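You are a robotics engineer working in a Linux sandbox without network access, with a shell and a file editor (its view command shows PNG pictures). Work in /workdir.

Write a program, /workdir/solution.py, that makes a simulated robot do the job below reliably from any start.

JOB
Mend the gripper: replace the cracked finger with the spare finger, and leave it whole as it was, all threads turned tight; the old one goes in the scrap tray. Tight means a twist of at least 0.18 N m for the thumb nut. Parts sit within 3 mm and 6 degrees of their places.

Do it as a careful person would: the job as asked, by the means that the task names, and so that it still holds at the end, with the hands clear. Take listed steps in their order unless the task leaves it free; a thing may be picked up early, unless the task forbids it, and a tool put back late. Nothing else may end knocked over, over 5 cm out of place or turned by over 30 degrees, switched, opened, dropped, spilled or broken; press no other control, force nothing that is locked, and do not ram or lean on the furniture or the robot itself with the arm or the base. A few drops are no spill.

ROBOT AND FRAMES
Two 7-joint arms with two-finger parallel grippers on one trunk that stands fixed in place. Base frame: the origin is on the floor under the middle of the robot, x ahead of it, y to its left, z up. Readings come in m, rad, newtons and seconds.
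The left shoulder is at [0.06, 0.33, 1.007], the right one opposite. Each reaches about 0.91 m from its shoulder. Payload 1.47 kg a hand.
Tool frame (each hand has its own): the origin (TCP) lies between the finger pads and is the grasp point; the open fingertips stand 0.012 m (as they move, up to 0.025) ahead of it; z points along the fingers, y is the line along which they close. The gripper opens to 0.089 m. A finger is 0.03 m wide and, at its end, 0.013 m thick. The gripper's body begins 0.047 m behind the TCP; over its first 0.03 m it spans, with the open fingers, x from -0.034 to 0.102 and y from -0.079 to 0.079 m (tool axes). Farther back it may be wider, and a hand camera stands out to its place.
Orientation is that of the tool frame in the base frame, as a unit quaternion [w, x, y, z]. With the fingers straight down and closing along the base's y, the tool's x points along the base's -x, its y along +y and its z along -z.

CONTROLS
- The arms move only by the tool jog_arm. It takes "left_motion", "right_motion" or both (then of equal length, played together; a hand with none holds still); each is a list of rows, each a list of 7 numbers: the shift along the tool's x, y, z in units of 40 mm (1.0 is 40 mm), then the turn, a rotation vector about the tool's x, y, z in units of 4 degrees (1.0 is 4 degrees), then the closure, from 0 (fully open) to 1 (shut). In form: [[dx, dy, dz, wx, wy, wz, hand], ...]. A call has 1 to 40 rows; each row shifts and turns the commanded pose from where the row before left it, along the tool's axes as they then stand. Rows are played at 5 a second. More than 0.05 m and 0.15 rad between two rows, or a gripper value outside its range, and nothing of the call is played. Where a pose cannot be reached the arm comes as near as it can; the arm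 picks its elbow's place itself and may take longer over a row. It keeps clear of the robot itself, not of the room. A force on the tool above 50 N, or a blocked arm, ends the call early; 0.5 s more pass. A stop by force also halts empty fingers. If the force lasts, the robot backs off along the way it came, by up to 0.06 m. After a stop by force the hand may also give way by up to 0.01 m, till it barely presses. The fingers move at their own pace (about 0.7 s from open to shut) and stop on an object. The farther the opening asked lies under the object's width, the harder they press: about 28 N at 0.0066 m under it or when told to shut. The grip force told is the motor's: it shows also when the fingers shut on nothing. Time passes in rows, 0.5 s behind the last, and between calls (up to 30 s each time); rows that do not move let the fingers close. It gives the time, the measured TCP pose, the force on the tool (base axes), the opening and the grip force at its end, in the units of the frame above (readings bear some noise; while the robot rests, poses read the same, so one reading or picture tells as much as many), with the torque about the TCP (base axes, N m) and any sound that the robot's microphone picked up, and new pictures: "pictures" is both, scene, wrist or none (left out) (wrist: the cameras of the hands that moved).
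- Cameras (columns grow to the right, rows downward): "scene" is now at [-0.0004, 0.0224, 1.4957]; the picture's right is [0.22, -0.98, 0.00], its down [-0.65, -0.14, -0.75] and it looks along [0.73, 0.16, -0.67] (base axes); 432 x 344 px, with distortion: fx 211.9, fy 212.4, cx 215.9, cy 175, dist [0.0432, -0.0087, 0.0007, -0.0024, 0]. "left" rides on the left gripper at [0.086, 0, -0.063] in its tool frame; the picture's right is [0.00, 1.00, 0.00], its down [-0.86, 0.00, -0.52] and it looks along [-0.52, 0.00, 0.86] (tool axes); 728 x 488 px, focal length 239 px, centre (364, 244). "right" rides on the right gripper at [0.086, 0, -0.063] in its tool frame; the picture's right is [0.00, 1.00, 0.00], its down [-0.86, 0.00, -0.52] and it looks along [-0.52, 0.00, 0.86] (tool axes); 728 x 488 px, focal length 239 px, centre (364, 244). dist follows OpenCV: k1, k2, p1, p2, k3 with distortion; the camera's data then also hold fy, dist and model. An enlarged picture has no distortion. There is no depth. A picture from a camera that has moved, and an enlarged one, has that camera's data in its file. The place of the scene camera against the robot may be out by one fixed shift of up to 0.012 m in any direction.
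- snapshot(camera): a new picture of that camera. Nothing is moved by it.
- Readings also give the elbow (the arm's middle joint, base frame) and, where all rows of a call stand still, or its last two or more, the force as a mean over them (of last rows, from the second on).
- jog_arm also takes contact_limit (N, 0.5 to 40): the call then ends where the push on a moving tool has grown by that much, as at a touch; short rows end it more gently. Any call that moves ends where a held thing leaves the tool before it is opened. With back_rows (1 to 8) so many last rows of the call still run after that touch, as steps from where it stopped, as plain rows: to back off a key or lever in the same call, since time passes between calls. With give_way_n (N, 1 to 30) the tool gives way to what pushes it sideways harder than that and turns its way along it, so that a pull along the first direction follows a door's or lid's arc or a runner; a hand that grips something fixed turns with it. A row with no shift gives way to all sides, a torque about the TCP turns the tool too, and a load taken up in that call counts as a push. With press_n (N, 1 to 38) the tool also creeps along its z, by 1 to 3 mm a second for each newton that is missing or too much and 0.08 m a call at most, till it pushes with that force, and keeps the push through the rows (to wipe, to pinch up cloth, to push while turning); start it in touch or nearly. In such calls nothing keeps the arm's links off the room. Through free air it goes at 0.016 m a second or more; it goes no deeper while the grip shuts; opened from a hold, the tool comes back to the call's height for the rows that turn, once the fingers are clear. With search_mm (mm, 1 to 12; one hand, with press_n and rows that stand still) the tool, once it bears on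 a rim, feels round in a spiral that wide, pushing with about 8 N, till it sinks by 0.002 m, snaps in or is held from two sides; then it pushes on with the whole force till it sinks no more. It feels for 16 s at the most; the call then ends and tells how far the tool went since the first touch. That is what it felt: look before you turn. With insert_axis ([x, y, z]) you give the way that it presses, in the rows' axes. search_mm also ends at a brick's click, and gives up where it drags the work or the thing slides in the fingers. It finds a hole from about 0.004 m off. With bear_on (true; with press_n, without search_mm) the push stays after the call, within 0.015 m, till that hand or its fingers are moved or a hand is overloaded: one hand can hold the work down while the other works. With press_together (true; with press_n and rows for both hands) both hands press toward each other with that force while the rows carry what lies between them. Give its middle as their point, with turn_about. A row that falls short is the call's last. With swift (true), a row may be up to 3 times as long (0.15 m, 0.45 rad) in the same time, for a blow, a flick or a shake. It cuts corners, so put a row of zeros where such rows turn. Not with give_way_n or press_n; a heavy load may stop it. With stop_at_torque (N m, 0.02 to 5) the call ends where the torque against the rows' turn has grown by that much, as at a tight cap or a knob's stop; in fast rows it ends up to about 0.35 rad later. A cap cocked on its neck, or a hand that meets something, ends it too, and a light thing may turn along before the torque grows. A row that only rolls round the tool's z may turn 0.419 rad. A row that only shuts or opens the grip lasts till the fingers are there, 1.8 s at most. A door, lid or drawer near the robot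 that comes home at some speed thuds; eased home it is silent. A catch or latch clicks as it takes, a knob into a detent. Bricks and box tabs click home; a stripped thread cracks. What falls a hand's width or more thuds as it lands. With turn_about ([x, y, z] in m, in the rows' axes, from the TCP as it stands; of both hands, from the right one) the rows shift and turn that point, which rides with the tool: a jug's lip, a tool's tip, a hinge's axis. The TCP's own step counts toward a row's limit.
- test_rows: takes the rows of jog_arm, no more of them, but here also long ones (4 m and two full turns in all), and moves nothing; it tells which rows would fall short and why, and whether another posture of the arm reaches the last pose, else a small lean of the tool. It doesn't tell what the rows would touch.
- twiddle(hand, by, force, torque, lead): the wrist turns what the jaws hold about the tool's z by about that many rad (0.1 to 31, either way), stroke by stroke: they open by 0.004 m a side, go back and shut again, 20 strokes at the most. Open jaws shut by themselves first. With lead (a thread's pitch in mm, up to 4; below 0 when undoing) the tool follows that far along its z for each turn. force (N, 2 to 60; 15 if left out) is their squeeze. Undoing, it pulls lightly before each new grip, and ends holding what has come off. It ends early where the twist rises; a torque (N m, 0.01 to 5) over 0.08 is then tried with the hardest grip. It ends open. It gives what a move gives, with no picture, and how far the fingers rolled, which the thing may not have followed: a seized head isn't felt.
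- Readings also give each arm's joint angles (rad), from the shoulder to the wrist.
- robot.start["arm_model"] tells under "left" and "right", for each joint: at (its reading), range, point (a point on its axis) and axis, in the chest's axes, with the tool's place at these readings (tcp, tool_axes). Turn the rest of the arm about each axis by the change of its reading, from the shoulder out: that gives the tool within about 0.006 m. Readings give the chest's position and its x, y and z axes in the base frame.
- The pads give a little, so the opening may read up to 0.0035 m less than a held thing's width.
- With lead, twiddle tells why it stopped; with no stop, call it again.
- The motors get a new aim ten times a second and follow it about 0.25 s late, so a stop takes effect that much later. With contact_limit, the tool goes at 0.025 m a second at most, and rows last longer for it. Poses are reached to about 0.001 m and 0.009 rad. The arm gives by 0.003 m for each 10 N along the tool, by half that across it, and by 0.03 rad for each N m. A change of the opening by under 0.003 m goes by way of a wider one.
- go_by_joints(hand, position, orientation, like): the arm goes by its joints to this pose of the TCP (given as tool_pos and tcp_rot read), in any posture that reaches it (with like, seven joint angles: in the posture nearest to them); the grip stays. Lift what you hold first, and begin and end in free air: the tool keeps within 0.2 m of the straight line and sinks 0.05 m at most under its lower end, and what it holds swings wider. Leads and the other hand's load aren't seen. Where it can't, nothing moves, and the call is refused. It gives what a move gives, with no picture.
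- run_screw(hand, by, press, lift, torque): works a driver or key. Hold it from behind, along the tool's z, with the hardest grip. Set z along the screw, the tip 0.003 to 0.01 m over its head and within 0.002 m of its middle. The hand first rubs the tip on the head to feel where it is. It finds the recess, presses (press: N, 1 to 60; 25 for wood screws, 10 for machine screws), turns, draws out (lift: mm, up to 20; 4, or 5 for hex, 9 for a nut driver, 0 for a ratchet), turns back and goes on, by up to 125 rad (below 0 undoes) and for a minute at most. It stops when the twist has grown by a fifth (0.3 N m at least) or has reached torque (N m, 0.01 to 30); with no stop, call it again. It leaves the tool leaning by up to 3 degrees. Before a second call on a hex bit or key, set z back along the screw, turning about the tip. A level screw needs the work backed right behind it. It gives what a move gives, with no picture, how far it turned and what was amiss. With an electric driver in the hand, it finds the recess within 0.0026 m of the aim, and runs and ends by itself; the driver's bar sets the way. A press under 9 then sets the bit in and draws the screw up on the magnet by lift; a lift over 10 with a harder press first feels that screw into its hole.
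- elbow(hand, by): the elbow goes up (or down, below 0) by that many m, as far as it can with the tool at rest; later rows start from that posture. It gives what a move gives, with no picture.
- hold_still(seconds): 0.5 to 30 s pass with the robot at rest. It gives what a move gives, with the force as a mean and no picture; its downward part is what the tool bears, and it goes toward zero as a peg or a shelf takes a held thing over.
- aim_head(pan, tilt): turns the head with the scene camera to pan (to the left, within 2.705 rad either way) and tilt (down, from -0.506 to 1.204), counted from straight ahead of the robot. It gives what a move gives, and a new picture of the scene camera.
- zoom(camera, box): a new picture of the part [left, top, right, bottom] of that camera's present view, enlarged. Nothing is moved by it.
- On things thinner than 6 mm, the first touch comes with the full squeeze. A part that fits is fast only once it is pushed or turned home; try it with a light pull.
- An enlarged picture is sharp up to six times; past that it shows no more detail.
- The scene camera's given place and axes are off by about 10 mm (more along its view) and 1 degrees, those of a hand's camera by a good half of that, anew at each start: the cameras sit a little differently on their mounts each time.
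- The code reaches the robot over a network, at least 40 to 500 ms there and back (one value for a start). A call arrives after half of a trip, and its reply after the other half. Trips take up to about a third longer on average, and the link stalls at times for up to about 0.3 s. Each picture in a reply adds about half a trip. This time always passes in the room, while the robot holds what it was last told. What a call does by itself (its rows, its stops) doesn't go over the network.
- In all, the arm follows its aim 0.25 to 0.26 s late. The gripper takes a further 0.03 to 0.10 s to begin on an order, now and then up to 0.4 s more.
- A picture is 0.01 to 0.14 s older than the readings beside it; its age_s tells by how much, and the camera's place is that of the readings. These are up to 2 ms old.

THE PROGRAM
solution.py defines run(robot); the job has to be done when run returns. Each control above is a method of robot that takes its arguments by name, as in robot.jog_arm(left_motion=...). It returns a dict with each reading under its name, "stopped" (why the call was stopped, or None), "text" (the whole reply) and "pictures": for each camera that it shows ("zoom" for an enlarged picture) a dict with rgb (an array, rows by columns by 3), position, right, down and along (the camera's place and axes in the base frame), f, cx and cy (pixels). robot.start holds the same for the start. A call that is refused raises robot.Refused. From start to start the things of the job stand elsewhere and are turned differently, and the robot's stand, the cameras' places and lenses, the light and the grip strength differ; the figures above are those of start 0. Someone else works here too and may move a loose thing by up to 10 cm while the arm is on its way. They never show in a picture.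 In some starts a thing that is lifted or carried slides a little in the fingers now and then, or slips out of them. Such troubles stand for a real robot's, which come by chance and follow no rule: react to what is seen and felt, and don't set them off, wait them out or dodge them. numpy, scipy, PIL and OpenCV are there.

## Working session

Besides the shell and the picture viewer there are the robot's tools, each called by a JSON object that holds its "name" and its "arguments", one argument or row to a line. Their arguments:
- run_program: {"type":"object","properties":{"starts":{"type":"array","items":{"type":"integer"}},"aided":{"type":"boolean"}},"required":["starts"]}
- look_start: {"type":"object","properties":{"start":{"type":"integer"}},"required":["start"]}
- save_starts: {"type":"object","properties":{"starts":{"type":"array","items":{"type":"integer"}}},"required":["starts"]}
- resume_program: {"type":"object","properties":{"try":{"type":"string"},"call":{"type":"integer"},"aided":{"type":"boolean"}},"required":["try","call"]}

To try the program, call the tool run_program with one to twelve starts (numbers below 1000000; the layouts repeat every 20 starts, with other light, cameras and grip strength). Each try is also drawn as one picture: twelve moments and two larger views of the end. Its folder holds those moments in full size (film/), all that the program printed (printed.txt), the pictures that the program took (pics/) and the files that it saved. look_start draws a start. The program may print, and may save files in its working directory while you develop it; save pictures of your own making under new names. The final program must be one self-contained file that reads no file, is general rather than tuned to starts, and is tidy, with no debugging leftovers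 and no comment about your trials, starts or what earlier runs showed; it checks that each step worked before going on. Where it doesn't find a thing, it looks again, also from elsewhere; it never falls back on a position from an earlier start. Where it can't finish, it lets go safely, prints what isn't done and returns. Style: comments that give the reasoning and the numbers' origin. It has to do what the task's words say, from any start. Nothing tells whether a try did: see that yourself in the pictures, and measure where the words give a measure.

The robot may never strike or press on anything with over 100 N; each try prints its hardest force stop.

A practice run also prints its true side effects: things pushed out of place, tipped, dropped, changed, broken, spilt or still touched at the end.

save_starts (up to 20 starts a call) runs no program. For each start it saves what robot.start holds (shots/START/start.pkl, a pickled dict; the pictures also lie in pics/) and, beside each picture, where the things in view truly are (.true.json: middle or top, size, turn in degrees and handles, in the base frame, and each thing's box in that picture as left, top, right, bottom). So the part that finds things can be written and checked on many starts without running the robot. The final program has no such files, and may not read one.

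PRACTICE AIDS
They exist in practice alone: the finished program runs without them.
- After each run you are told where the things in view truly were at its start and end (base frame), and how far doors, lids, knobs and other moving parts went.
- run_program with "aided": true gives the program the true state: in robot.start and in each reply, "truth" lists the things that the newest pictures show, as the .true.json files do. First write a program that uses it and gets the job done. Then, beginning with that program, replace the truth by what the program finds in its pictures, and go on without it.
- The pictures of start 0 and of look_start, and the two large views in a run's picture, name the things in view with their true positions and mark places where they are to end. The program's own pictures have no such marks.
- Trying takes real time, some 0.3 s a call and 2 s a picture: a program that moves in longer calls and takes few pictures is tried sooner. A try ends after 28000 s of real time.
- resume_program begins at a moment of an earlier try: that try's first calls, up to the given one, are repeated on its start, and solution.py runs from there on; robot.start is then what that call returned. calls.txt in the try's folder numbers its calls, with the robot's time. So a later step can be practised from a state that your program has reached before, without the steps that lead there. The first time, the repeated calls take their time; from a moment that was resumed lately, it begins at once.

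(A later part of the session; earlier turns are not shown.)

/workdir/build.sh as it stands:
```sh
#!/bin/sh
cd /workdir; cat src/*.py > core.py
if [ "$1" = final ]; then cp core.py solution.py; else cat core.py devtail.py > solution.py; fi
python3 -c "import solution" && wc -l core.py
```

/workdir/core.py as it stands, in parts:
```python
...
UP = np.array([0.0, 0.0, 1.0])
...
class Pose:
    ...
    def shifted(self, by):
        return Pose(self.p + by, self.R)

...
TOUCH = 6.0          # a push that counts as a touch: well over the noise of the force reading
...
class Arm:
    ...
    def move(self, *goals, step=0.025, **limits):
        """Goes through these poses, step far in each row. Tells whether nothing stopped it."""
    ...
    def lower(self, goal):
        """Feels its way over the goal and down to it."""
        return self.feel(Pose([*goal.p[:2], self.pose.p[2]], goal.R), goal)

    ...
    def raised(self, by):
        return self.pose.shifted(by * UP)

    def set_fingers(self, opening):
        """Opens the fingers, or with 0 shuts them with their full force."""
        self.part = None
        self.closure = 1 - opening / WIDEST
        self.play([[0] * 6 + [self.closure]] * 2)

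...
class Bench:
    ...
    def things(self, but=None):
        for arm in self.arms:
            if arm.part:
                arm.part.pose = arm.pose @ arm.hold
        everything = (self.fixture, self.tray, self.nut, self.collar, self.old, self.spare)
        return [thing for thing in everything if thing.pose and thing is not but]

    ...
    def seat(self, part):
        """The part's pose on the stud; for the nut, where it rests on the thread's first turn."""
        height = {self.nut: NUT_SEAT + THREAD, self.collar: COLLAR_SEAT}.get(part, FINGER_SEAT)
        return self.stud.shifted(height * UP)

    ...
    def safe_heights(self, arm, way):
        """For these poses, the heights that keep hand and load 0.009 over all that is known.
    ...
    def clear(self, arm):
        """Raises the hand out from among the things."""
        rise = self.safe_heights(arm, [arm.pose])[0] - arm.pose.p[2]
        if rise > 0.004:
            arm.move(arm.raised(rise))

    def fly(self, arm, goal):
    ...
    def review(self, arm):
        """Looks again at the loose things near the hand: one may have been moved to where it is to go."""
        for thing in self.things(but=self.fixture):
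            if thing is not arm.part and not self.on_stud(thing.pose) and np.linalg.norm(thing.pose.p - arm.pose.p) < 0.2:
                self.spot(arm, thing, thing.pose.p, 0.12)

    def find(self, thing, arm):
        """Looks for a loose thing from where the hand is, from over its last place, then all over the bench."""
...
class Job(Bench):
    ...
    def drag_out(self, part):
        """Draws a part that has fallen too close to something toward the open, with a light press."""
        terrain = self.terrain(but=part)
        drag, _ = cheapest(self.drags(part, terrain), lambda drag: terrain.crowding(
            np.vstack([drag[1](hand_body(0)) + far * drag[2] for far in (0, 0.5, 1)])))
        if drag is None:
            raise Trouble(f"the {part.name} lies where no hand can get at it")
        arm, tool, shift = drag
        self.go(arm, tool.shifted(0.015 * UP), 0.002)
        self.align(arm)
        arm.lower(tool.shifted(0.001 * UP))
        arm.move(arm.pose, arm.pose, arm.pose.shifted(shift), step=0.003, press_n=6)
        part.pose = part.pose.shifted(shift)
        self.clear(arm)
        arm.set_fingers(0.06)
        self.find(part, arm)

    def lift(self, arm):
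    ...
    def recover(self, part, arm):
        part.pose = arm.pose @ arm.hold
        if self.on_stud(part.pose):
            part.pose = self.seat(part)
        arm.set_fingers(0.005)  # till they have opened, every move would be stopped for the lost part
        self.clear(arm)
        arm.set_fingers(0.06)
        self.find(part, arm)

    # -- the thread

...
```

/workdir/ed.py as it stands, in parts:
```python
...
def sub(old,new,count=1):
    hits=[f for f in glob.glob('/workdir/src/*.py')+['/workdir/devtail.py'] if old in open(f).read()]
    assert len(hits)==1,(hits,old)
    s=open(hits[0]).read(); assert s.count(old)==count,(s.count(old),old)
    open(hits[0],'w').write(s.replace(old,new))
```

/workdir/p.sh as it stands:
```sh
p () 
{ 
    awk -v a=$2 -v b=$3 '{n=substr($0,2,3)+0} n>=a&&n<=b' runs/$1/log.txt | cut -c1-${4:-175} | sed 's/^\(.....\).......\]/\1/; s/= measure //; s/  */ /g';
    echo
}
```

```bash
cd /workdir && . ./p.sh; p 032_start105 89 232 200 | sed 's/ q \[[^]]*\]//' | cut -c1-150 | grep -v calibrate | head -130
```

```text
[ 89 309.1] left cracked finger s0.29 0.09 0.26 s0.24 s0.23 s0.24 s0.23 s0.21 s0.22 s0.21 s0.20 s0.21 s0.16 s0.15 None
[ 90 324.6] jog l le=4 [ -7.8 68.8 169.3] y-23.3 t174.4 F [-1 0 0] w 60.1 
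[ 94 324.6] left cracked finger 0.22 0.15 s0.31 0.21 0.84 [-66.6 107.7 22.8] y18.6 t14.2
[ 94 324.6] > bring cracked finger on the bench
[ 94 324.6] > pick cracked finger on the bench
[ 94 324.6] = plan_grasp cracked finger on the bench None
[ 94 324.6] > drag_out cracked finger
[ 95 330.4] jog l le=2 [ -8. 68.7 169.1] y-23.3 t174.4 F [0 0 0] w 2.4 
[ 96 332.9] jog l le=8 [-71.7 106.1 97. ] y-0.1 t179.8 F [0 0 0] w 2.4 
[ 97 332.9] left gripper 0.87 [-0.2 36.5 2.5] y0.0 t0.1
[ 98 338.1] jog l le=18 co=6 [-69.1 106.3 65. ] y0.2 t179.9 F [ 0 -1 2] w 1.8 stopped in row 18 (left hand): TOUCH
[ 99 341.3] jog l le=12 pr=6 [-38.7 107.1 65.1] y0.1 t179.7 F [-3 -2 8] w 1.5 
[100 342.8] jog l le=3 [-41. 106.2 119.3] y0.1 t179.7 F [0 0 0] w 2.1 
[101 344.4] jog l le=2 [-40.8 106. 119.1] y0.1 t179.7 F [ 0 0 -1] w 60.4 
[101 344.4] > find cracked finger left
[103 344.4] left cracked finger 0.27 0.92 [-36.8 108.6 29.9] y18.6 t17.1
[103 344.4] > pick cracked finger on the bench
[103 344.4] = plan_grasp cracked finger on the bench None
[103 344.4] > drag_out cracked finger
[104 347.6] jog l le=2 [-40.8 106. 119.1] y0.1 t179.7 F [0 0 0] w 0.8 
[105 349.0] jog l le=3 [-41.7 109.1 117.4] y0.2 t179.6 F [0 0 1] w 0.8 
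[106 349.0] left gripper 0.91 [-0.6 36.4 -0.6] y0.0 t0.2
[107 355.5] jog l le=26 co=6 [-39.4 107.3 69.5] y-0.1 t179.7 F [0 1 0] w 0.8 
[108 358.7] jog l le=12 pr=6 [-70.8 107. 55.3] y-0.2 t179.8 F [0 0 1] w 0.8 
[108 358.7] = OFF [ -0.7 -1.2 -14.2] 0.003
[109 359.9] jog l le=2 [-71.2 107.4 93.5] y-0.1 t179.8 F [ 0 -1 0] w 0.8 
[110 361.7] jog l le=2 [-71. 107.4 93.5] y-0.1 t179.8 F [1 0 0] w 59.6 
[110 361.7] > find cracked finger left
[147 361.7] left cracked finger s0.33 0.14 0.29 s0.29 0.27 0.33 s0.24 s0.29 0.09 0.19 s0.26 0.16 0.33 s0.23 [-54.9 107.7 3.4] y17.6 t0.1
[147 361.7] > pick cracked finger on the bench
[147 361.7] = plan_grasp cracked finger on the bench None
[147 361.7] > drag_out cracked finger
[148 397.8] jog l le=2 [-71. 107.4 93.5] y-0.1 t179.8 F [-1 0 0] w 1.3 
[149 399.4] jog l le=4 [-111.3 87.6 95. ] y-0.1 t179.8 F [1 1 0] w 1.3 
[150 399.4] left gripper 0.39 None
[151 406.4] jog l le=28 co=6 [-108.7 86.4 40.4] y-0.1 t179.8 F [ 0 0 -1] w 1.3 
[152 409.8] jog l le=13 pr=6 [-128.9 66. 39.2] y0.1 t179.7 F [0 2 6] w 0.0 
[153 410.9] jog l le=1 [-132. 66. 46.7] y0.1 t179.7 F [0 0 0] w 2.0 stopped in row 1 (left hand): the held thing left the tool
[154 412.5] jog l le=2 [-131.1 66.3 45.2] y0.2 t179.7 F [ 0 -1 0] w 60.2 
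[154 412.5] > find cracked finger left
[156 412.5] left cracked finger 0.41 0.48 s0.15 s0.13 s0.12 s0.15 s0.15 s0.14 None
[157 418.6] jog l le=8 [-77.3 87. 170. ] y-24.9 t174.2 F [0 0 1] w 60.2 
[158 418.6] left cracked finger 0.81 [-73.3 92.1 3.7] y18.0 t0.1
[158 418.6] > pick cracked finger on the bench
[158 418.6] = plan_grasp cracked finger on the bench left [-128.5 74.2 30.7] y18.0 t180.0 open 0.042
[159 420.8] jog l le=2 [-77.1 87.3 169.7] y-24.8 t174.1 F [-1 1 -1] w 41.8 
[160 423.5] jog l le=9 [-127.4 75.8 61.8] y17.7 t179.5 F [0 0 0] w 41.8 
[160 423.5] > find cracked finger left
[161 423.5] left cracked finger 0.92 [-71.7 93.3 3.4] y18.2 t0.1
[162 428.2] jog l le=17 co=6 [-127.9 73.6 29.2] y18.2 t179.8 F [0 0 1] w 41.8 
[163 430.1] jog l le=2 [-127.7 73.6 29.4] y18.2 t179.8 F [0 0 0] w 25.7 
[164 431.9] jog l le=5 co=6 [-127.9 74.7 37.8] y18.2 t179.8 F [0 1 0] w 25.7 
[164 431.9] > place left on the bench
[164 431.9] > deliver left on the bench
[165 431.9] left cracked finger 0.91 [-73.2 93.2 11.3] y18.5 t0.2
[165 431.9] = inspect left True [57.7 -0.4 26.6] pitch 0.4
[166 437.4] jog l le=19 [-100.2 -184.4 67.5] y-79.5 t178.7 F [0 1 6] w 25.7 
[166 437.4] = OFF [3.7 1.8 4.2] 0.016
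[169 437.4] left thumb nut 0.04 0.15 s0.58 0.94 [ 12.1 -167.2 0. ] y-45.1 t0.1
[170 437.4] left collar 0.91 [ -18.3 -204.6 0.7] y-50.0 t0.1
[172 437.4] left spare finger 0.70 0.69 s0.53 0.70 0.68 s0.19 s0.17 s0.22 s0.16 s0.15 [ 58.4 -188.3 0.1] y-99.3 t0.1
[173 437.4] left cracked finger 0.19 0.87 [ -91.1 -231.4 10.5] y-79.2 t29.1
[173 437.4] = inspect left True [46.7 -0.1 58. ] pitch 30.3
[174 445.3] jog l le=7 [-107.8 -169.7 46.4] y-79.7 t152.2 F [ 0 -1 -1] w 25.7 
[174 445.3] = OFF [-3.1 0.3 -4. ] 0.016
[186 445.3] left thumb nut 0.23 0.22 0.30 s0.28 0.17 0.14 0.16 s0.08 s0.37 0.21 0.20 0.25 s0.12 s0.07 [ 10.7 -167.1 -0.7] y-45.1 t0.2
[191 445.3] left collar s0.24 s0.19 s0.35 0.26 0.25 0.26 s0.30 0.24 0.23 0.13 s0.25 0.17 0.15 0.10 [ -19.7 -203.6 -0.1] y-50.0 t0.0
[194 445.3] left spare finger 0.62 0.70 s0.46 0.70 0.70 s0.14 s0.14 s0.26 0.15 0.29 s0.12 s0.11 [ 57.6 -187.5 -1.7] y-99.4 t0.1
[195 445.3] left cracked finger 0.85 [ -95.7 -237. 17.2] y-79.7 t2.2
[195 445.3] = inspect left True [46.9 0. 57.7] pitch 30.0
[196 465.7] jog l le=10 co=6 [-106.4 -173.3 33.7] y-79.4 t151.4 F [0 0 3] w 25.7 
[197 467.6] jog l le=2 [-108.2 -173.2 33.3] y-79.4 t151.4 F [-2 0 7] w 42.0 
[198 468.8] jog l le=2 [-106.4 -171.3 65.2] y-79.4 t151.4 F [1 0 0] w 39.3 
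[198 468.8] > find cracked finger left
[199 468.8] left cracked finger 0.47 0.94 [-102.3 -241.5 4.7] y-81.8 t0.7
[199 468.8] RESULT ok cracked finger [-66.6 107.7 22.8] y18.6 t14.2 76 123
[199 468.8] > pick cracked finger in the scrap tray
[199 468.8] = plan_grasp cracked finger in the scrap tray left [-105.6 -217.8 31.6] y-81.8 t180.0 open 0.036
[200 471.7] jog l le=2 [-106.6 -171.7 65. ] y-79.4 t151.4 F [0 0 0] w 36.3 
[201 474.1] jog l le=8 [-106.9 -218.8 62.8] y-81.5 t179.3 F [0 0 0] w 36.3 
[201 474.1] > find cracked finger left
[202 474.1] left cracked finger 0.79 [-103.1 -240.9 1.6] y-81.4 t0.5
[203 479.2] jog l le=19 co=6 [-106.2 -217.2 29.3] y-81.7 t179.9 F [0 0 1] w 36.3 
[204 480.6] jog l le=2 [-105.2 -217.2 29.9] y-81.7 t180.0 F [1 0 1] w 20.1 
[205 482.5] jog l le=5 co=6 [-105.4 -218.2 35.9] y-81.7 t179.9 F [1 0 0] w 20.1 
[206 487.1] jog l le=19 [-48.5 30.8 122.6] y28.6 t179.6 F [ 0 0 -1] w 20.1 
[206 487.1] DROP cracked finger [-27.3 42.4 95.8] y28.6 t0.3
[207 488.6] jog l le=2 [-47.2 32.3 124.4] y28.6 t179.6 F [ 1 -1 -1] w 31.9 
[208 490.2] jog l le=2 [-47.2 32.3 124.4] y28.6 t179.6 F [0 1 0] w 0.2 
[208 490.2] > recover cracked finger left
[209 491.6] jog l le=2 [-47.2 32.3 124.4] y28.6 t179.6 F [ 1 0 -1] w 3.9 
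[210 492.6] jog l le=1 [-49. 31.8 138.4] y28.6 t179.6 F [0 1 0] w 3.9 
[211 494.2] jog l le=2 [-49.2 31.6 138.9] y28.6 t179.6 F [0 0 1] w 59.2 
[211 494.2] > find cracked finger left
[214 494.2] left cracked finger s0.11 s0.11 s0.20 s0.18 s0.16 s0.21 s0.17 s0.13 s0.15 s0.09 s0.09 s0.22 s0.11 s0.09 None
[215 507.9] jog l le=10 [-25.5 43.2 169.9] y-27.5 t173.8 F [ 0 0 -1] w 59.2 
[220 507.9] left cracked finger s0.19 s0.15 s0.21 s0.20 s0.17 s0.19 s0.18 s0.16 s0.17 s0.14 s0.11 s0.19 s0.17 s0.15 [-48.8 83.9 -0.1] y28.8 t0.1
[220 507.9] > bring cracked finger on the bench
[220 507.9] > pick cracked finger on the bench
[220 507.9] = plan_grasp cracked finger on the bench left [-108.4 51.2 29.8] y-151.2 t180.0 open 0.042
[221 522.0] jog l le=2 [-25.6 43.1 169.9] y-27.5 t174.0 F [ 0 -1 0] w 42.3 
[222 526.9] jog l le=20 [-109.6 52.2 62. ] y-151.5 t179.7 F [0 1 0] w 42.3 
[222 526.9] > find cracked finger left
[223 526.9] left cracked finger 1.00 [-51.5 84. -0.1] y28.4 t0.0
[224 531.9] jog l le=18 co=6 [-109.7 52.6 30.1] y-151.2 t179.8 F [ 1 0 -1] w 42.3 
[225 533.5] jog l le=2 [-109.8 52.5 30.1] y-151.2 t179.5 F [-1 0 0] w 26.0 
[226 535.3] jog l le=5 co=6 [-110.6 52.5 37.4] y-151.2 t179.5 F [ 0 1 -1] w 26.0 
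[226 535.3] > place left on the bench
[226 535.3] > deliver left on the bench
[227 535.3] left cracked finger 0.86 [-50.3 85.1 6.9] y28.6 t0.4
[227 535.3] = inspect left True [-68.8 -0.3 30. ] pitch 0.1
[228 539.6] jog l le=12 [-131.3 -103.7 68.1] y175.5 t179.4 F [0 1 4] w 26.0 
[229 539.6] = spot_tray 0.12 s0.04 s0.00 None
[231 539.6] left thumb nut 0.00 0.00 s0.00 s0.00 s0.00 s0.00 s0.00 s0.00 s0.00 s0.00 s0.00 s0.00 s0.00 s0.00 None
```

```bash
cd /workdir && cat exp_spots.py; echo ------; cat exp_lean.py; echo -----; cat exp_drop.py; cat ed.py
```

```text
# drops at chosen places (stud frame), each followed by the program's own recovery
def _run(robot):
    job = Job(robot)
    for arm in job.arms: arm.calibrate()
    rng = np.random.default_rng(int(abs(job.arms[0].mount.p[0]) * 1e7) + SEED)
    try:
        for name, step in job.steps()[:3]: step()
        if rng.random() < 0.7: job.bring(job.old, TRAY)
    except Trouble as why: _log('FAIL early', why); return
    parts = [job.nut, job.collar, job.spare] + [job.old] * (not job.on_stud(job.old.pose))
    for trial in range(TRIALS):
        if not parts: break
        part = parts[rng.integers(len(parts))]; arm = None
        try:
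            for _ in range(4): arm = arm or job.pick(part, BENCH)
            if not arm: raise Trouble('no pick')
            x, y = rng.uniform(-0.02, 0.03), rng.uniform(-0.06, 0.0) if part.round else rng.uniform(-0.06, 0.14)
            if part.round and rng.random() < 0.3: y = rng.uniform(0, 0.03)
            job.go(arm, level(job.stud((x, y, 0.02)), job.stud.yaw + rng.uniform(-0.5, 0.5)) @ arm.hold.inverse())
            _log('DROP', part.name, _P(arm.pose @ arm.hold)); t0 = _N[0]
            arm.set_fingers(arm.opening + 0.012); arm.set_fingers(0); job.recover(part, arm)
            at = _P(part.pose); job.bring(part, BENCH)
            _log('RESULT ok', part.name, at, t0, _N[0] - t0)
        except Slipped as why:
            _log('RESULT slipped', why); job.recover(part, why.arm)
        except Trouble as why:
            _log('RESULT FAIL', why, _P(part.pose)); parts.remove(part)
            for a in job.arms:
                if a.part: a.set_fingers(0.06)
    job.stand_back()
SEED, TRIALS = 1, 7
------

# fingers dropped over the sound finger or the tray's rim, each followed by the program's own recovery
def _run(robot):
    job = Job(robot)
    for arm in job.arms: arm.calibrate()
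    rng = np.random.default_rng(int(abs(job.arms[0].mount.p[0]) * 1e7) + SEED)
    try:
        for name, step in job.steps()[:3]: step()
    except Trouble as why: _log('FAIL early', why); return
    parts = [job.old, job.spare]
    for trial in range(TRIALS):
        if not parts: break
        part = parts[0] if rng.random() < 0.7 or trial == 0 else parts[-1]; arm = None
        try:
            for _ in range(4): arm = arm or job.pick(part, TRAY if part is job.old else STUD)
            if not arm: raise Trouble('no pick')
            if part is job.spare: at = level(job.stud((rng.uniform(-0.03, 0.01), rng.uniform(-0.04, 0), 0.02)), job.stud.yaw + rng.uniform(-0.4, 0.4))
            elif rng.random() < 0.5: at = level(job.stud((rng.uniform(-0.02, 0.02), rng.uniform(0.02, 0.11), 0.02)), job.stud.yaw + rng.uniform(-0.3, 0.3))
            else:
                t = job.tray.pose.p; u = unit((job.stud.p - t) * (1, 1, 0)); yaw = job.stud.yaw + rng.uniform(-0.5, 0.5)
                at = level(t + u * rng.uniform(0.04, 0.07), yaw) @ Pose((0.036, 0, 0.02))
            job.go(arm, at @ arm.hold.inverse())
            _log('DROP', part.name, _P(arm.pose @ arm.hold)); t0 = _N[0]
            arm.set_fingers(arm.opening + 0.012); arm.set_fingers(0); job.recover(part, arm)
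            at = _P(part.pose); job.bring(part, BENCH)
            _log('RESULT ok', part.name, at, t0, _N[0] - t0)
        except Slipped as why:
            _log('RESULT slipped', why); job.recover(part, why.arm)
        except Trouble as why:
            _log('RESULT FAIL', why, _P(part.pose)); parts.remove(part)
            for a in job.arms:
                if a.part: a.set_fingers(0.06)
    job.stand_back()
SEED, TRIALS = 1, 5
-----

# injected drops: the fingers open for a moment at a chance row while a part is carried
_rng = [None]; _drops = {}; _play = Arm.play
def _p(s, rows, **k):
    if _rng[0] is None: _rng[0] = np.random.default_rng(int(abs(s.mount.p[0]) * 1e7) + SEED)
    part = s.part
    if part and len(rows) > 3 and _drops.get(part.name, 0) < 2 and sum(_drops.values()) < 4 and _rng[0].random() < (0.04 if k else 0.3):
        n = int(_rng[0].integers(1, len(rows)))
        if not _play(s, rows[:n], **k): return False
        _drops[part.name] = _drops.get(part.name, 0) + 1
        _log('DROP', part.name, _P(s.pose @ s.hold))
        s.robot.jog_arm(**{s.side + '_motion': [[0] * 6 + [1 - (s.opening + 0.012) / WIDEST]] * 2}, pictures='none')
        return _play(s, [[0] * 6 + [1.0]] * 3)
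    return _play(s, rows, **k)
Arm.play = _p
SEED = 1
import glob
def sub(old,new,count=1):
    hits=[f for f in glob.glob('/workdir/src/*.py')+['/workdir/devtail.py'] if old in open(f).read()]
    assert len(hits)==1,(hits,old)
    s=open(hits[0]).read(); assert s.count(old)==count,(s.count(old),old)
    open(hits[0],'w').write(s.replace(old,new))
```

```bash
cd /workdir && python3 - <<'E'
from ed import sub
sub('''        arm.lower(tool.shifted(0.001 * UP))
        arm.move(arm.pose, arm.pose, arm.pose.shifted(shift), step=0.003, press_n=6)
        part.pose = part.pose.shifted(shift)
        self.clear(arm)
        arm.set_fingers(0.06)
        self.find(part, arm)
''','''        if not arm.lower(tool.shifted(-0.004 * UP)):
            pressed = arm.raised(-0.0015)  # 5 N, by the arm's give
            arm.move(pressed, pressed.shifted(shift), step=0.002, contact_limit=2 * TOUCH)
            part.pose = part.pose.shifted(arm.pose.p - pressed.p)
        self.withdraw(arm, part)
        self.review(arm)
''')
sub('''            part.pose = self.seat(part)
        arm.set_fingers(0.005)  # till they have opened, every move would be stopped for the lost part
''','''            part.pose = self.seat(part)
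        self.withdraw(arm, part)

    def withdraw(self, arm, part):
        """Takes the shut, empty hand up and looks for the part."""
        arm.set_fingers(0.005)  # till they have opened, every move would be stopped for a lost load
''')
E
./build.sh; cat core.py devtail.py exp_spots.py | sed 's/SEED, TRIALS = 1, 7/SEED, TRIALS = 5, 6/' > solution.py; tail -1 solution.py
```

```text
1548 core.py
SEED, TRIALS = 5, 6
```

{"name": "run_program", "arguments": {
  "starts": [100,105,107,113]
}}

```text
start 100: the program ran to its end; ended at 1012 s after 510 calls; force stops 0; side effects: none; picture: runs/033_start100/film.png
truly, at the start (base frame, m): orange finger middle [0.621, 0.136, 0.794], turned -90.0 degrees; clamp collar middle [0.657, 0.136, 0.804], turned -90.0 degrees; spare finger middle [0.54, -0.102, 0.746], turned -169.0 degrees; clamp collar middle [0.657, 0.064, 0.804], turned -90.0 degrees; thumb nut middle [0.657, 0.136, 0.817], turned -90.0 degrees; thumb nut middle [0.657, 0.064, 0.817], turned -90.0 degrees; cracked finger middle [0.621, 0.064, 0.794], turned -90.0 degrees; scrap tray top [0.66, 0.34, 0.744], turned 90.0 degrees; scrap tray middle [0.66, 0.34, 0.754], turned -90.0 degrees
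truly, at the end (base frame, m): orange finger middle [0.621, 0.136, 0.794], turned -90.0 degrees; spare finger middle [0.54, -0.102, 0.746], turned -169.0 degrees; clamp collar middle [0.531, 0.037, 0.744], turned -103.0 degrees; thumb nut middle [0.657, 0.136, 0.817], turned -90.0 degrees; thumb nut middle [0.593, -0.052, 0.749], turned -11.0 degrees; cracked finger middle [0.558, 0.2, 0.746], turned -38.0 degrees; scrap tray top [0.661, 0.337, 0.744], turned 89.0 degrees; scrap tray middle [0.661, 0.337, 0.754], turned -91.0 degrees
Searching, as the collar slipped out.

start 105: the program ran to its end; ended at 767 s after 374 calls; force stops 0; side effects: none; picture: runs/033_start105/film.png
truly, at the start (base frame, m): orange finger middle [0.413, 0.464, 0.794], turned -45.0 degrees; clamp collar middle [0.439, 0.49, 0.804], turned -45.0 degrees; spare finger middle [0.643, 0.377, 0.746], turned -144.0 degrees; clamp collar middle [0.49, 0.439, 0.804], turned -45.0 degrees; thumb nut middle [0.439, 0.49, 0.817], turned -45.0 degrees; thumb nut middle [0.49, 0.439, 0.817], turned -45.0 degrees; cracked finger middle [0.464, 0.413, 0.794], turned -45.0 degrees; scrap tray top [0.379, 0.396, 0.744], turned -134.0 degrees; scrap tray middle [0.379, 0.396, 0.754], turned 46.0 degrees; leaflet middle [0.667, 0.721, 0.873], turned -53.0 degrees
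truly, at the end (base frame, m): orange finger middle [0.413, 0.464, 0.794], turned -45.0 degrees; clamp collar middle [0.439, 0.49, 0.804], turned -45.0 degrees; spare finger middle [0.573, 0.371, 0.746], turned -45.0 degrees; thumb nut middle [0.439, 0.49, 0.817], turned -45.0 degrees; thumb nut middle [0.55, 0.447, 0.761], turned 105.0 degrees; cracked finger middle [0.464, 0.413, 0.794], turned -46.0 degrees; scrap tray top [0.378, 0.397, 0.744], turned -134.0 degrees; scrap tray middle [0.378, 0.397, 0.754], turned 46.0 degrees

start 107: the program ran to its end; ended at 730 s after 360 calls; force stops 0; side effects: none; picture: runs/033_start107/film.png
truly, at the start (base frame, m): orange finger middle [0.62, 0.036, 0.794], turned -90.0 degrees; clamp collar middle [0.657, 0.036, 0.804], turned -90.0 degrees; spare finger middle [0.616, -0.16, 0.746], turned -157.0 degrees; clamp collar middle [0.657, -0.036, 0.804], turned -90.0 degrees; thumb nut middle [0.657, 0.036, 0.817], turned -90.0 degrees; thumb nut middle [0.657, -0.036, 0.817], turned -90.0 degrees; cracked finger middle [0.621, -0.036, 0.794], turned -90.0 degrees; scrap tray top [0.572, 0.096, 0.744], turned 169.0 degrees; scrap tray middle [0.572, 0.096, 0.754], turned -11.0 degrees
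truly, at the end (base frame, m): orange finger middle [0.62, 0.036, 0.794], turned -90.0 degrees; spare finger middle [0.657, -0.329, 0.746], turned 133.0 degrees; clamp collar middle [0.718, -0.2, 0.744], turned -58.0 degrees; thumb nut middle [0.657, 0.036, 0.817], turned -90.0 degrees; thumb nut middle [0.633, -0.181, 0.749], turned 109.0 degrees; cracked finger middle [0.557, -0.16, 0.746], turned -2.0 degrees; scrap tray top [0.571, 0.097, 0.744], turned 169.0 degrees
Searching, as the thumb nut slipped out.

start 113: the program ran to its end; ended at 1525 s after 767 calls; force stops 0; side effects: gr collar r on the floor; picture: runs/033_start113/film.png
truly, at the start (base frame, m): orange finger middle [0.621, -0.064, 0.794], turned -90.0 degrees; clamp collar middle [0.657, -0.064, 0.804], turned -90.0 degrees; spare finger middle [0.552, -0.017, 0.746], turned 14.0 degrees; clamp collar middle [0.657, -0.136, 0.804], turned -90.0 degrees; thumb nut middle [0.657, -0.064, 0.817], turned -90.0 degrees; thumb nut middle [0.657, -0.136, 0.817], turned -90.0 degrees; cracked finger middle [0.621, -0.136, 0.794], turned -90.0 degrees; scrap tray top [0.66, 0.14, 0.744], turned 90.0 degrees
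truly, at the end (base frame, m): orange finger middle [0.621, -0.064, 0.794], turned -90.0 degrees; clamp collar middle [0.657, -0.064, 0.804], turned -90.0 degrees; spare finger middle [0.557, -0.199, 0.746], turned -98.0 degrees; thumb nut middle [0.657, -0.064, 0.817], turned -90.0 degrees; thumb nut middle [0.616, -0.401, 0.749], turned 27.0 degrees; cracked finger middle [0.66, 0.041, 0.746], turned -93.0 degrees; scrap tray top [0.66, 0.14, 0.744], turned 90.0 degrees
```

```bash
cd /workdir && for d in runs/033_*; do echo $d; grep -h "RESULT\|DROP\|drag_out" $d/log.txt | cut -c1-150; done
```

```text
runs/033_start100
[ 98  323.1] DROP thumb nut [-15.6 -23.3  82.4] y27.7 t0.6
[241  545.5] RESULT ok thumb nut [  67.3 -278.    12.9] y-36.2 t90.0 98 143
[250  572.8] DROP collar [ 22.1 -39.9  83. ] y25.2 t0.4
[271  606.0] RESULT ok collar [ 32.3 -41.    7.9] y25.2 t0.1 250 21
[277  618.6] DROP collar [-15.8 -27.2  82.2] y-1.0 t0.3
[286  625.1] RESULT ok collar [-127.   -27.3    0.4] y-0.2 t0.2 277 9
[293  641.0] DROP thumb nut [ -2.8 -17.6  85.6] y21.8 t0.3
[324  686.1] RESULT ok thumb nut [ 10.5 -87.7   6.4] y64.7 t53.3 293 31
[333  713.9] DROP cracked finger [ 27.8 118.4  95.8] y14.9 t0.3
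[356  753.1] RESULT ok cracked finger [-137.9   68.5   -0.5] y-142.1 t0.1 333 23
[363  772.4] DROP thumb nut [ 4.7  7.3 85.7] y4.0 t0.3
[377  778.9] > drag_out thumb nut
[388  803.6] > drag_out thumb nut
[399  820.8] > drag_out thumb nut
[415  841.8] > drag_out thumb nut
[431  862.3] > drag_out thumb nut
[449  887.6] > drag_out thumb nut
[508  999.5] RESULT ok thumb nut [-15.6  34.4   6.4] y-98.9 t53.4 363 145
runs/033_start105
[ 79  309.9] DROP thumb nut [  3.9 -27.7  84.6] y26.8 t0.2
[122  378.9] RESULT ok thumb nut [ 36.2 -91.8  17.5] y-45.1 t179.9 79 43
[128  394.8] DROP thumb nut [ 21.3 -30.1  83.5] y5.6 t0.4
[281  600.8] RESULT FAIL the thumb nut was not found [ 21.3 -30.2  83.1] y5.5 t0.3
[288  625.4] DROP collar [ 19.9 -14.9 106.3] y10.4 t0.4
[297  632.5] > drag_out collar
[297  632.5] RESULT FAIL the collar lies where no hand can get at it [-29.5 -18.8   0.1] y-45.1 t0.1
[304  655.2] DROP spare finger [-12.7  42.1  94.8] y25.0 t0.3
[340  707.4] RESULT ok spare finger [-49.7  25.8  31.1] y-18.1 t18.6 304 36
[347  722.6] DROP spare finger [-18.4 -38.1 107.7] y-12.8 t0.1
[356  729.6] RESULT ok spare finger [  18.  -133.9    0.1] y77.3 t0.2 347 9
[363  750.5] DROP spare finger [-10.4 -13.4 107. ] y19.2 t0.2
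[372  757.3] RESULT ok spare finger [  46.2 -105.7   -0.7] y0.1 t0.2 363 9
runs/033_start107
[ 91  311.7] DROP cracked finger [14.2  8.5 86. ] y22.1 t0.3
[125  377.3] RESULT ok cracked finger [ 12.4 -59.3   0.3] y-0.7 t0.0 91 34
[134  403.0] DROP thumb nut [-19.  -46.3  54.3] y26.8 t0.1
[143  410.3] RESULT ok thumb nut [-65.4 -46.6   0.5] y-0.0 t0.1 134 9
[150  427.4] DROP spare finger [26.7  5.  86.4] y3.1 t0.1
[181  458.0] > drag_out spare finger
[232  529.9] RESULT ok spare finger [ 9.  31.5 19.7] y4.3 t89.2 150 82
[239  548.4] DROP thumb nut [21.  -9.5 85.3] y-10.4 t0.0
[268  581.7] RESULT ok thumb nut [-112.8  -24.7   12.9] y122.3 t90.0 239 29
[274  595.8] DROP thumb nut [ -8.  -54.1  49.3] y4.9 t0.3
[322  655.5] RESULT ok thumb nut [  -9.3 -123.5   18.3] y-0.0 t179.9 274 48
[332  685.3] DROP cracked finger [ 22.3 112.2  93.9] y5.5 t0.0
[358  720.9] RESULT ok cracked finger [ 33.4 170.5   3.1] y50.5 t17.9 332 26
runs/033_start113
[ 89  343.8] DROP collar [16.4  0.  87.3] y7.5 t0.4
[109  377.1] RESULT ok collar [15.2  2.1 48.3] y7.5 t0.0 89 20
[116  391.2] > drag_out cracked finger
[138  432.8] DROP cracked finger [  4.4 137.1  46.8] y-7.8 t0.4
[175  510.8] RESULT ok cracked finger [  5.8 136.1   0.1] y-9.3 t0.1 138 37
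[184  543.1] DROP spare finger [28.2 95.2 95.8] y3.1 t0.1
[193  550.9] > drag_out spare finger
[221  613.9] RESULT ok spare finger [ 20.3 149.9  -0.2] y7.8 t0.1 184 37
[230  639.5] DROP thumb nut [  3.5 -47.7  61.6] y-17.2 t0.2
[284  739.4] RESULT ok thumb nut [ -85.2 -447.6   12.8] y33.4 t90.0 230 54
[290  755.6] DROP collar [-10.  -24.9  84.7] y-3.6 t0.4
[705 1420.1] RESULT FAIL the collar was not found [-208.4 -576.4   13.2] y167.8 t89.7
[711 1442.2] DROP spare finger [ -4.3 131.2  67.1] y7.5 t0.5
[765 1515.5] RESULT ok spare finger [-78.5 144.4   1. ] y-172.9 t0.2 711 54
```

```bash
cd /workdir && . ./p.sh; p 033_start100 377 470 200 | sed 's/ q \[[^]]*\]//' | grep -v "calibrate\|> find\|> pick\|plan_grasp\|gripper" | cut -c1-140 | head -70; p 033_start107 181 200 200 | sed 's/ q \[[^]]*\]//' | grep -v "calibrate\|> find\|> pick\|gripper" | cut -c1-140;  p 033_start113 116 128 200 | sed 's/ q \[[^]]*\]//' | grep -v "calibrate\|> find\|> pick\|gripper" | cut -c1-140
```

```text
[377 778.9] left thumb nut s0.07 s0.27 0.32 0.44 s0.07 s0.06 s0.30 0.36 0.54 0.30 s0.13 s0.09 s0.39 0.74 [-15.6 34.4 6.4] y-98.9 t53.4
[377 778.9] > bring thumb nut on the bench
[377 778.9] > drag_out thumb nut
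[378 787.1] jog l le=2 [ 3.7 8.3 134.1] y3.9 t179.8 F [-1 0 0] w 1.8 
[379 790.8] jog l le=15 [-23.4 37.7 120.5] y-89.7 t179.7 F [0 0 0] w 1.8 
[381 799.3] jog l le=38 co=6 [-23.5 35.7 52.9] y-90.1 t179.9 F [0 0 5] w 1.6 
[381 799.3] = OFF [ 1.7 -0.2 4.7] 0.003
[382 800.8] jog l le=2 [-23.6 35.8 52.9] y-90.1 t179.8 F [0 0 0] w 6.0 
[383 802.1] jog l le=3 [-24.7 35.5 115.6] y-90.1 t179.8 F [0 0 0] w 6.0 
[383 802.1] = OFF [-1.1 -0.3 -4.4] 0.0
[384 803.6] jog l le=2 [-24.6 35.5 115.3] y-90.1 t179.8 F [0 0 0] w 60.5 
[385 803.6] left thumb nut 0.86 [-15.4 35.8 6.5] y-98.5 t53.4
[386 803.6] left thumb nut 0.90 [-15.4 35.8 6.5] y-98.4 t53.4
[387 803.6] left collar 0.98 [-126.4 -26.5 0.7] y-0.2 t0.1
[388 803.6] left cracked finger 0.98 [-77. 166.2 0.8] y52.0 t0.2
[388 803.6] > drag_out thumb nut
[389 806.5] jog l le=2 [-24.6 35.5 115.4] y-90.1 t179.8 F [0 0 0] w 3.0 
[390 808.0] jog l le=4 [-25.8 36.8 119.5] y-90.0 t179.7 F [0 0 0] w 3.0 
[392 816.4] jog l le=37 co=6 [-22. 37.7 50.4] y-90.0 t179.7 F [0 0 4] w 3.0 
[393 817.9] jog l le=2 [-22.1 37.7 50.2] y-90.2 t179.7 F [-1 0 0] w 5.6 
[394 819.4] jog l le=3 [-24.5 36.3 117.2] y-90.0 t179.9 F [0 0 0] w 5.6 
[395 820.8] jog l le=2 [-24.7 36.2 116.7] y-90.0 t179.8 F [0 0 0] w 60.7 
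[396 820.8] left thumb nut 0.94 [-15.5 34.3 6.4] y-98.7 t53.4
[397 820.8] left thumb nut 0.95 [-15.5 34.4 6.4] y-98.7 t53.4
[398 820.8] left collar 0.98 [-125.7 -27.4 0.3] y-0.2 t0.1
[399 820.8] left cracked finger 0.93 [-77. 165. 0.] y52.3 t0.1
[399 820.8] > drag_out thumb nut
[400 823.9] jog l le=2 [-24.6 36.2 116.7] y-90.0 t179.8 F [-1 0 0] w 1.4 
[401 825.3] jog l le=4 [-26. 37.2 121.6] y-90.0 t179.8 F [0 0 0] w 1.4 
[403 834.3] jog l le=38 co=6 [-23.3 33.8 51.7] y-90.0 t179.6 F [-1 0 1] w 1.4 stopped in row 38 (left hand): TOUCH
[404 838.2] jog l le=16 co=12 [-55.6 34.9 49.4] y-90.0 t179.7 F [ 1 0 -1] w 1.4 
[405 839.2] jog l le=2 [-55.6 34.9 49.4] y-90.0 t179.7 F [0 0 1] w 4.9 
[406 840.3] jog l le=2 [-56. 34.1 93.7] y-90.0 t179.8 F [0 0 0] w 4.9 
[407 841.8] jog l le=2 [-56.4 34.3 93.6] y-90.0 t179.7 F [1 0 0] w 60.8 
[412 841.8] left thumb nut 0.04 0.02 0.07 s0.15 s0.06 s0.02 s0.15 s0.04 s0.04 s0.28 0.51 0.76 [-22. 35.2 12.9] y-98.4 t90.1
[413 841.8] left thumb nut 0.74 [-21.9 35.1 12.9] y-98.4 t90.1
[414 841.8] left collar 0.98 [-126.6 -27.4 0.5] y-0.2 t0.1
[415 841.8] left cracked finger 0.77 [-77.8 165.2 -0.2] y52.3 t0.1
[415 841.8] > drag_out thumb nut
[416 847.6] jog l le=1 [-55.2 36.1 117.6] y-90.0 t179.8 F [ 0 -1 0] w 60.8 
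[417 849.0] jog l le=2 [-55.2 36.1 117.6] y-90.0 t179.8 F [-1 -1 0] w 2.8 
[418 852.7] jog l le=15 [-42.2 35.5 92.8] y0.2 t179.8 F [ 0 -1 1] w 2.8 
[420 858.7] jog l le=25 co=6 [-42.6 36. 49.5] y-0.1 t179.9 F [0 1 2] w 2.8 
[421 859.8] jog l le=2 [-42.4 35.5 49.6] y-0.1 t179.8 F [-1 0 4] w 5.5 
[422 860.8] jog l le=2 [-42.2 38.1 92.2] y-0.1 t179.9 F [ 0 0 -1] w 5.5 
[423 862.3] jog l le=2 [-42.1 38. 91.7] y-0.1 t179.9 F [ 1 -1 0] w 59.8 
[424 862.3] left thumb nut 0.89 [-19.7 41. 12.3] y-97.3 t89.9
[425 862.3] left thumb nut 0.87 [-19.7 41. 12.3] y-97.4 t89.9
[430 862.3] left collar s0.22 s0.21 s0.31 0.62 0.62 0.49 s0.27 0.15 0.17 0.26 s0.27 0.73 0.73 0.73 None
[431 862.3] left cracked finger 0.95 [-75.3 165.2 -0.5] y52.1 t0.1
[431 862.3] > drag_out thumb nut
[432 867.2] jog l le=2 [-42. 38. 91.8] y-0.1 t179.9 F [0 0 0] w 1.8 
[433 871.1] jog l le=16 [-31.9 33.8 120.8] y-90.3 t179.9 F [1 1 1] w 1.8 
[435 880.1] jog l le=39 co=6 [-31.5 30.9 49.2] y-89.5 t179.8 F [ 0 -1 0] w 1.7 stopped in row 39 (left hand): TOUCH
[436 884.0] jog l le=16 co=12 [-60.9 32.7 49.1] y-89.5 t180.0 F [0 0 0] w 2.1 
[437 885.1] jog l le=2 [-61. 32.6 49.1] y-89.5 t179.9 F [0 0 0] w 3.9 
[438 886.1] jog l le=2 [-62.7 32.8 93. ] y-89.4 t179.9 F [ 0 -1 0] w 3.9 
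[439 887.6] jog l le=2 [-63. 32. 92.9] y-89.5 t179.8 F [ 0 0 -1] w 59.1 
[445 887.6] left thumb nut 0.16 0.05 0.23 s0.42 0.42 0.29 s0.06 s0.05 s0.50 0.98 [-45. 45.9 17.6] y-0.2 t180.0
[446 887.6] left thumb nut 0.97 [-44.9 45.9 17.6] y-0.2 t180.0
[447 887.6] left collar 1.00 [-125.8 -27.8 0.3] y-0.2 t0.0
[449 887.6] left cracked finger 0.68 0.00 s0.19 s0.10 s0.10 s0.12 s0.11 s0.10 [-77. 164. -0.2] y52.2 t0.1
[449 887.6] > drag_out thumb nut
[450 898.9] jog l le=23 [-274.3 328.9 307. ] y11.2 t179.7 F [1 0 0] w 59.1 
[451 899.8] go_ l [-275. 326.8 306.8] y11.2 t179.7 F [0 0 1] w 59.1 
[452 901.3] jog r ri=2 [-279.6 -453.5 307.2] y-11.6 t179.9 F [0 0 0] w 1.5 
[453 908.3] jog r ri=31 [-45.6 39.1 94.3] y90.0 t179.8 F [1 0 0] w 1.5 
[455 915.6] jog r ri=30 co=6 [-44.7 34. 42.6] y90.1 t179.7 F [ 0 -1 3] w 1.1 stopped in row 30 (right hand): TOUCH
[456 919.5] jog r ri=16 co=12 [-65.8 15.4 41.9] y90.1 t179.4 F [1 0 2] w 1.8 
[457 920.6] jog r ri=2 [-65.9 15. 43.3] y90.1 t179.6 F [-1 0 4] w 5.1 
[181 458.0] right spare finger 0.63 0.61 s0.18 s0.16 s0.11 s0.23 s0.23 s0.14 [ 5.1 29.6 13. ] y3.2 t90.0
[181 458.0] = plan_grasp spare finger on the bench None
[181 458.0] > drag_out spare finger
[182 462.6] jog r ri=2 [ 8.9 30. 170.4] y28.3 t174.3 F [0 1 0] w 2.3 
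[183 465.0] jog r ri=9 [-63.4 20.7 83.3] y0.1 t179.6 F [-1 0 0] w 2.3 
[185 469.6] jog r ri=19 co=6 [-60.4 19.9 53. ] y0.1 t179.8 F [1 0 1] w 0.1 stopped in row 19 (right hand): TOUCH
[186 473.6] jog r ri=17 co=12 [-93.7 20.2 51.1] y-0.0 t179.8 F [1 0 2] w 0.1 
[187 474.6] jog r ri=2 [-93.8 20.3 51.1] y-0.0 t179.8 F [1 0 3] w 0.1 
[188 475.7] jog r ri=1 [-93.2 19.6 60.7] y0.1 t179.8 F [0 0 0] w 3.8 stopped in row 1 (right hand): the held thing left the tool
[189 477.1] jog r ri=2 [-92.7 17.3 59.4] y-0.1 t179.6 F [ 0 -4 0] w 59.8 
[192 477.1] right spare finger 0.50 0.49 s0.22 s0.18 s0.14 s0.44 0.50 0.63 s0.28 0.35 0.53 s0.16 None
[193 483.6] jog r ri=9 [-29.1 32. 171.6] y29.9 t173.8 F [0 0 0] w 60.1 
[196 483.6] right spare finger 0.62 0.47 s0.23 s0.20 s0.10 s0.41 0.53 0.46 s0.29 0.40 0.45 s0.17 [-22. 28. 13.3] y3.8 t90.1
[197 483.6] right thumb nut 0.93 [-64.2 -46.9 0.1] y-0.0 t0.0
[200 483.6] right spare finger 0.53 0.60 s0.23 s0.20 s0.12 s0.42 0.53 0.60 s0.29 0.39 0.43 s0.15 [-24.9 24.9 6.5] y3.8 t78.6
[200 483.6] = plan_grasp spare finger on the bench right [-99.3 14.1 26.7] y3.8 t157.1 open 0.028

[116 391.2] left cracked finger 0.21 0.13 s0.41 0.85 [ 45.3 309.6 3.3] y4.5 t0.0
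[116 391.2] = plan_grasp cracked finger on the bench None
[116 391.2] > drag_out cracked finger
[117 396.3] jog l le=2 [ 7.9 277.3 60.7] y0.4 t179.7 F [ 0 -1 1] w 1.9 
[118 398.0] jog l le=4 [-22.8 304. 62.6] y-0.1 t179.8 F [-1 -1 0] w 1.9 
[120 402.6] jog l le=15 co=6 [-20.8 303.3 40.7] y-0.1 t179.8 F [0 0 0] w 0.0 stopped in row 15 (left hand): TOUCH
[121 406.9] jog l le=17 co=12 [-19.4 274.1 41.7] y0.0 t179.9 F [0 2 4] w 1.2 
[122 408.6] jog l le=2 [-19.9 273.7 42. ] y-0.1 t180.0 F [0 0 1] w 4.2 
[123 409.9] jog l le=1 [-20.4 273.1 58.1] y-0.1 t179.9 F [ 0 -1 0] w 4.2 
[124 411.5] jog l le=2 [-20.5 273.1 57.8] y-0.1 t179.9 F [1 0 0] w 60.4 
[127 411.5] left cracked finger 0.23 0.48 s0.63 0.82 [ 48.3 292.3 2.7] y6.3 t0.1
[128 411.5] = spot_tray 0.12 s0.62 s0.58 [ 3.1 275.5 0.1] y0.4 t0.0
```

```bash
cd /workdir && python3 - <<'E'
from ed import sub
sub('''        if not arm.lower(tool.shifted(-0.004 * UP)):
            pressed = arm.raised(-0.0015)  # 5 N, by the arm's give
            arm.move(pressed, pressed.shifted(shift), step=0.002, contact_limit=2 * TOUCH)
            part.pose = part.pose.shifted(arm.pose.p - pressed.p)
''','''        arm.lower(tool.shifted(-0.005 * UP))
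        pressed = arm.raised(-0.002)  # 7 N, by the arm's give
        arm.move(pressed, pressed.shifted(shift), step=0.002, contact_limit=2 * TOUCH)
        part.pose = part.pose.shifted(arm.pose.p - pressed.p)
''')
sub('''        """Raises the hand out from among the things."""
        rise = self.safe_heights(arm, [arm.pose])[0] - arm.pose.p[2]
        if rise > 0.004:
            arm.move(arm.raised(rise))
''','''        """Raises the hand out from among the things; at a second go if it is stopped for a load it has lost."""
        for _ in range(2):
            rise = self.safe_heights(arm, [arm.pose])[0] - arm.pose.p[2]
            if rise < 0.004 or arm.move(arm.raised(rise)):
                return
''')
E
./build.sh
```

```text
1549 core.py
```

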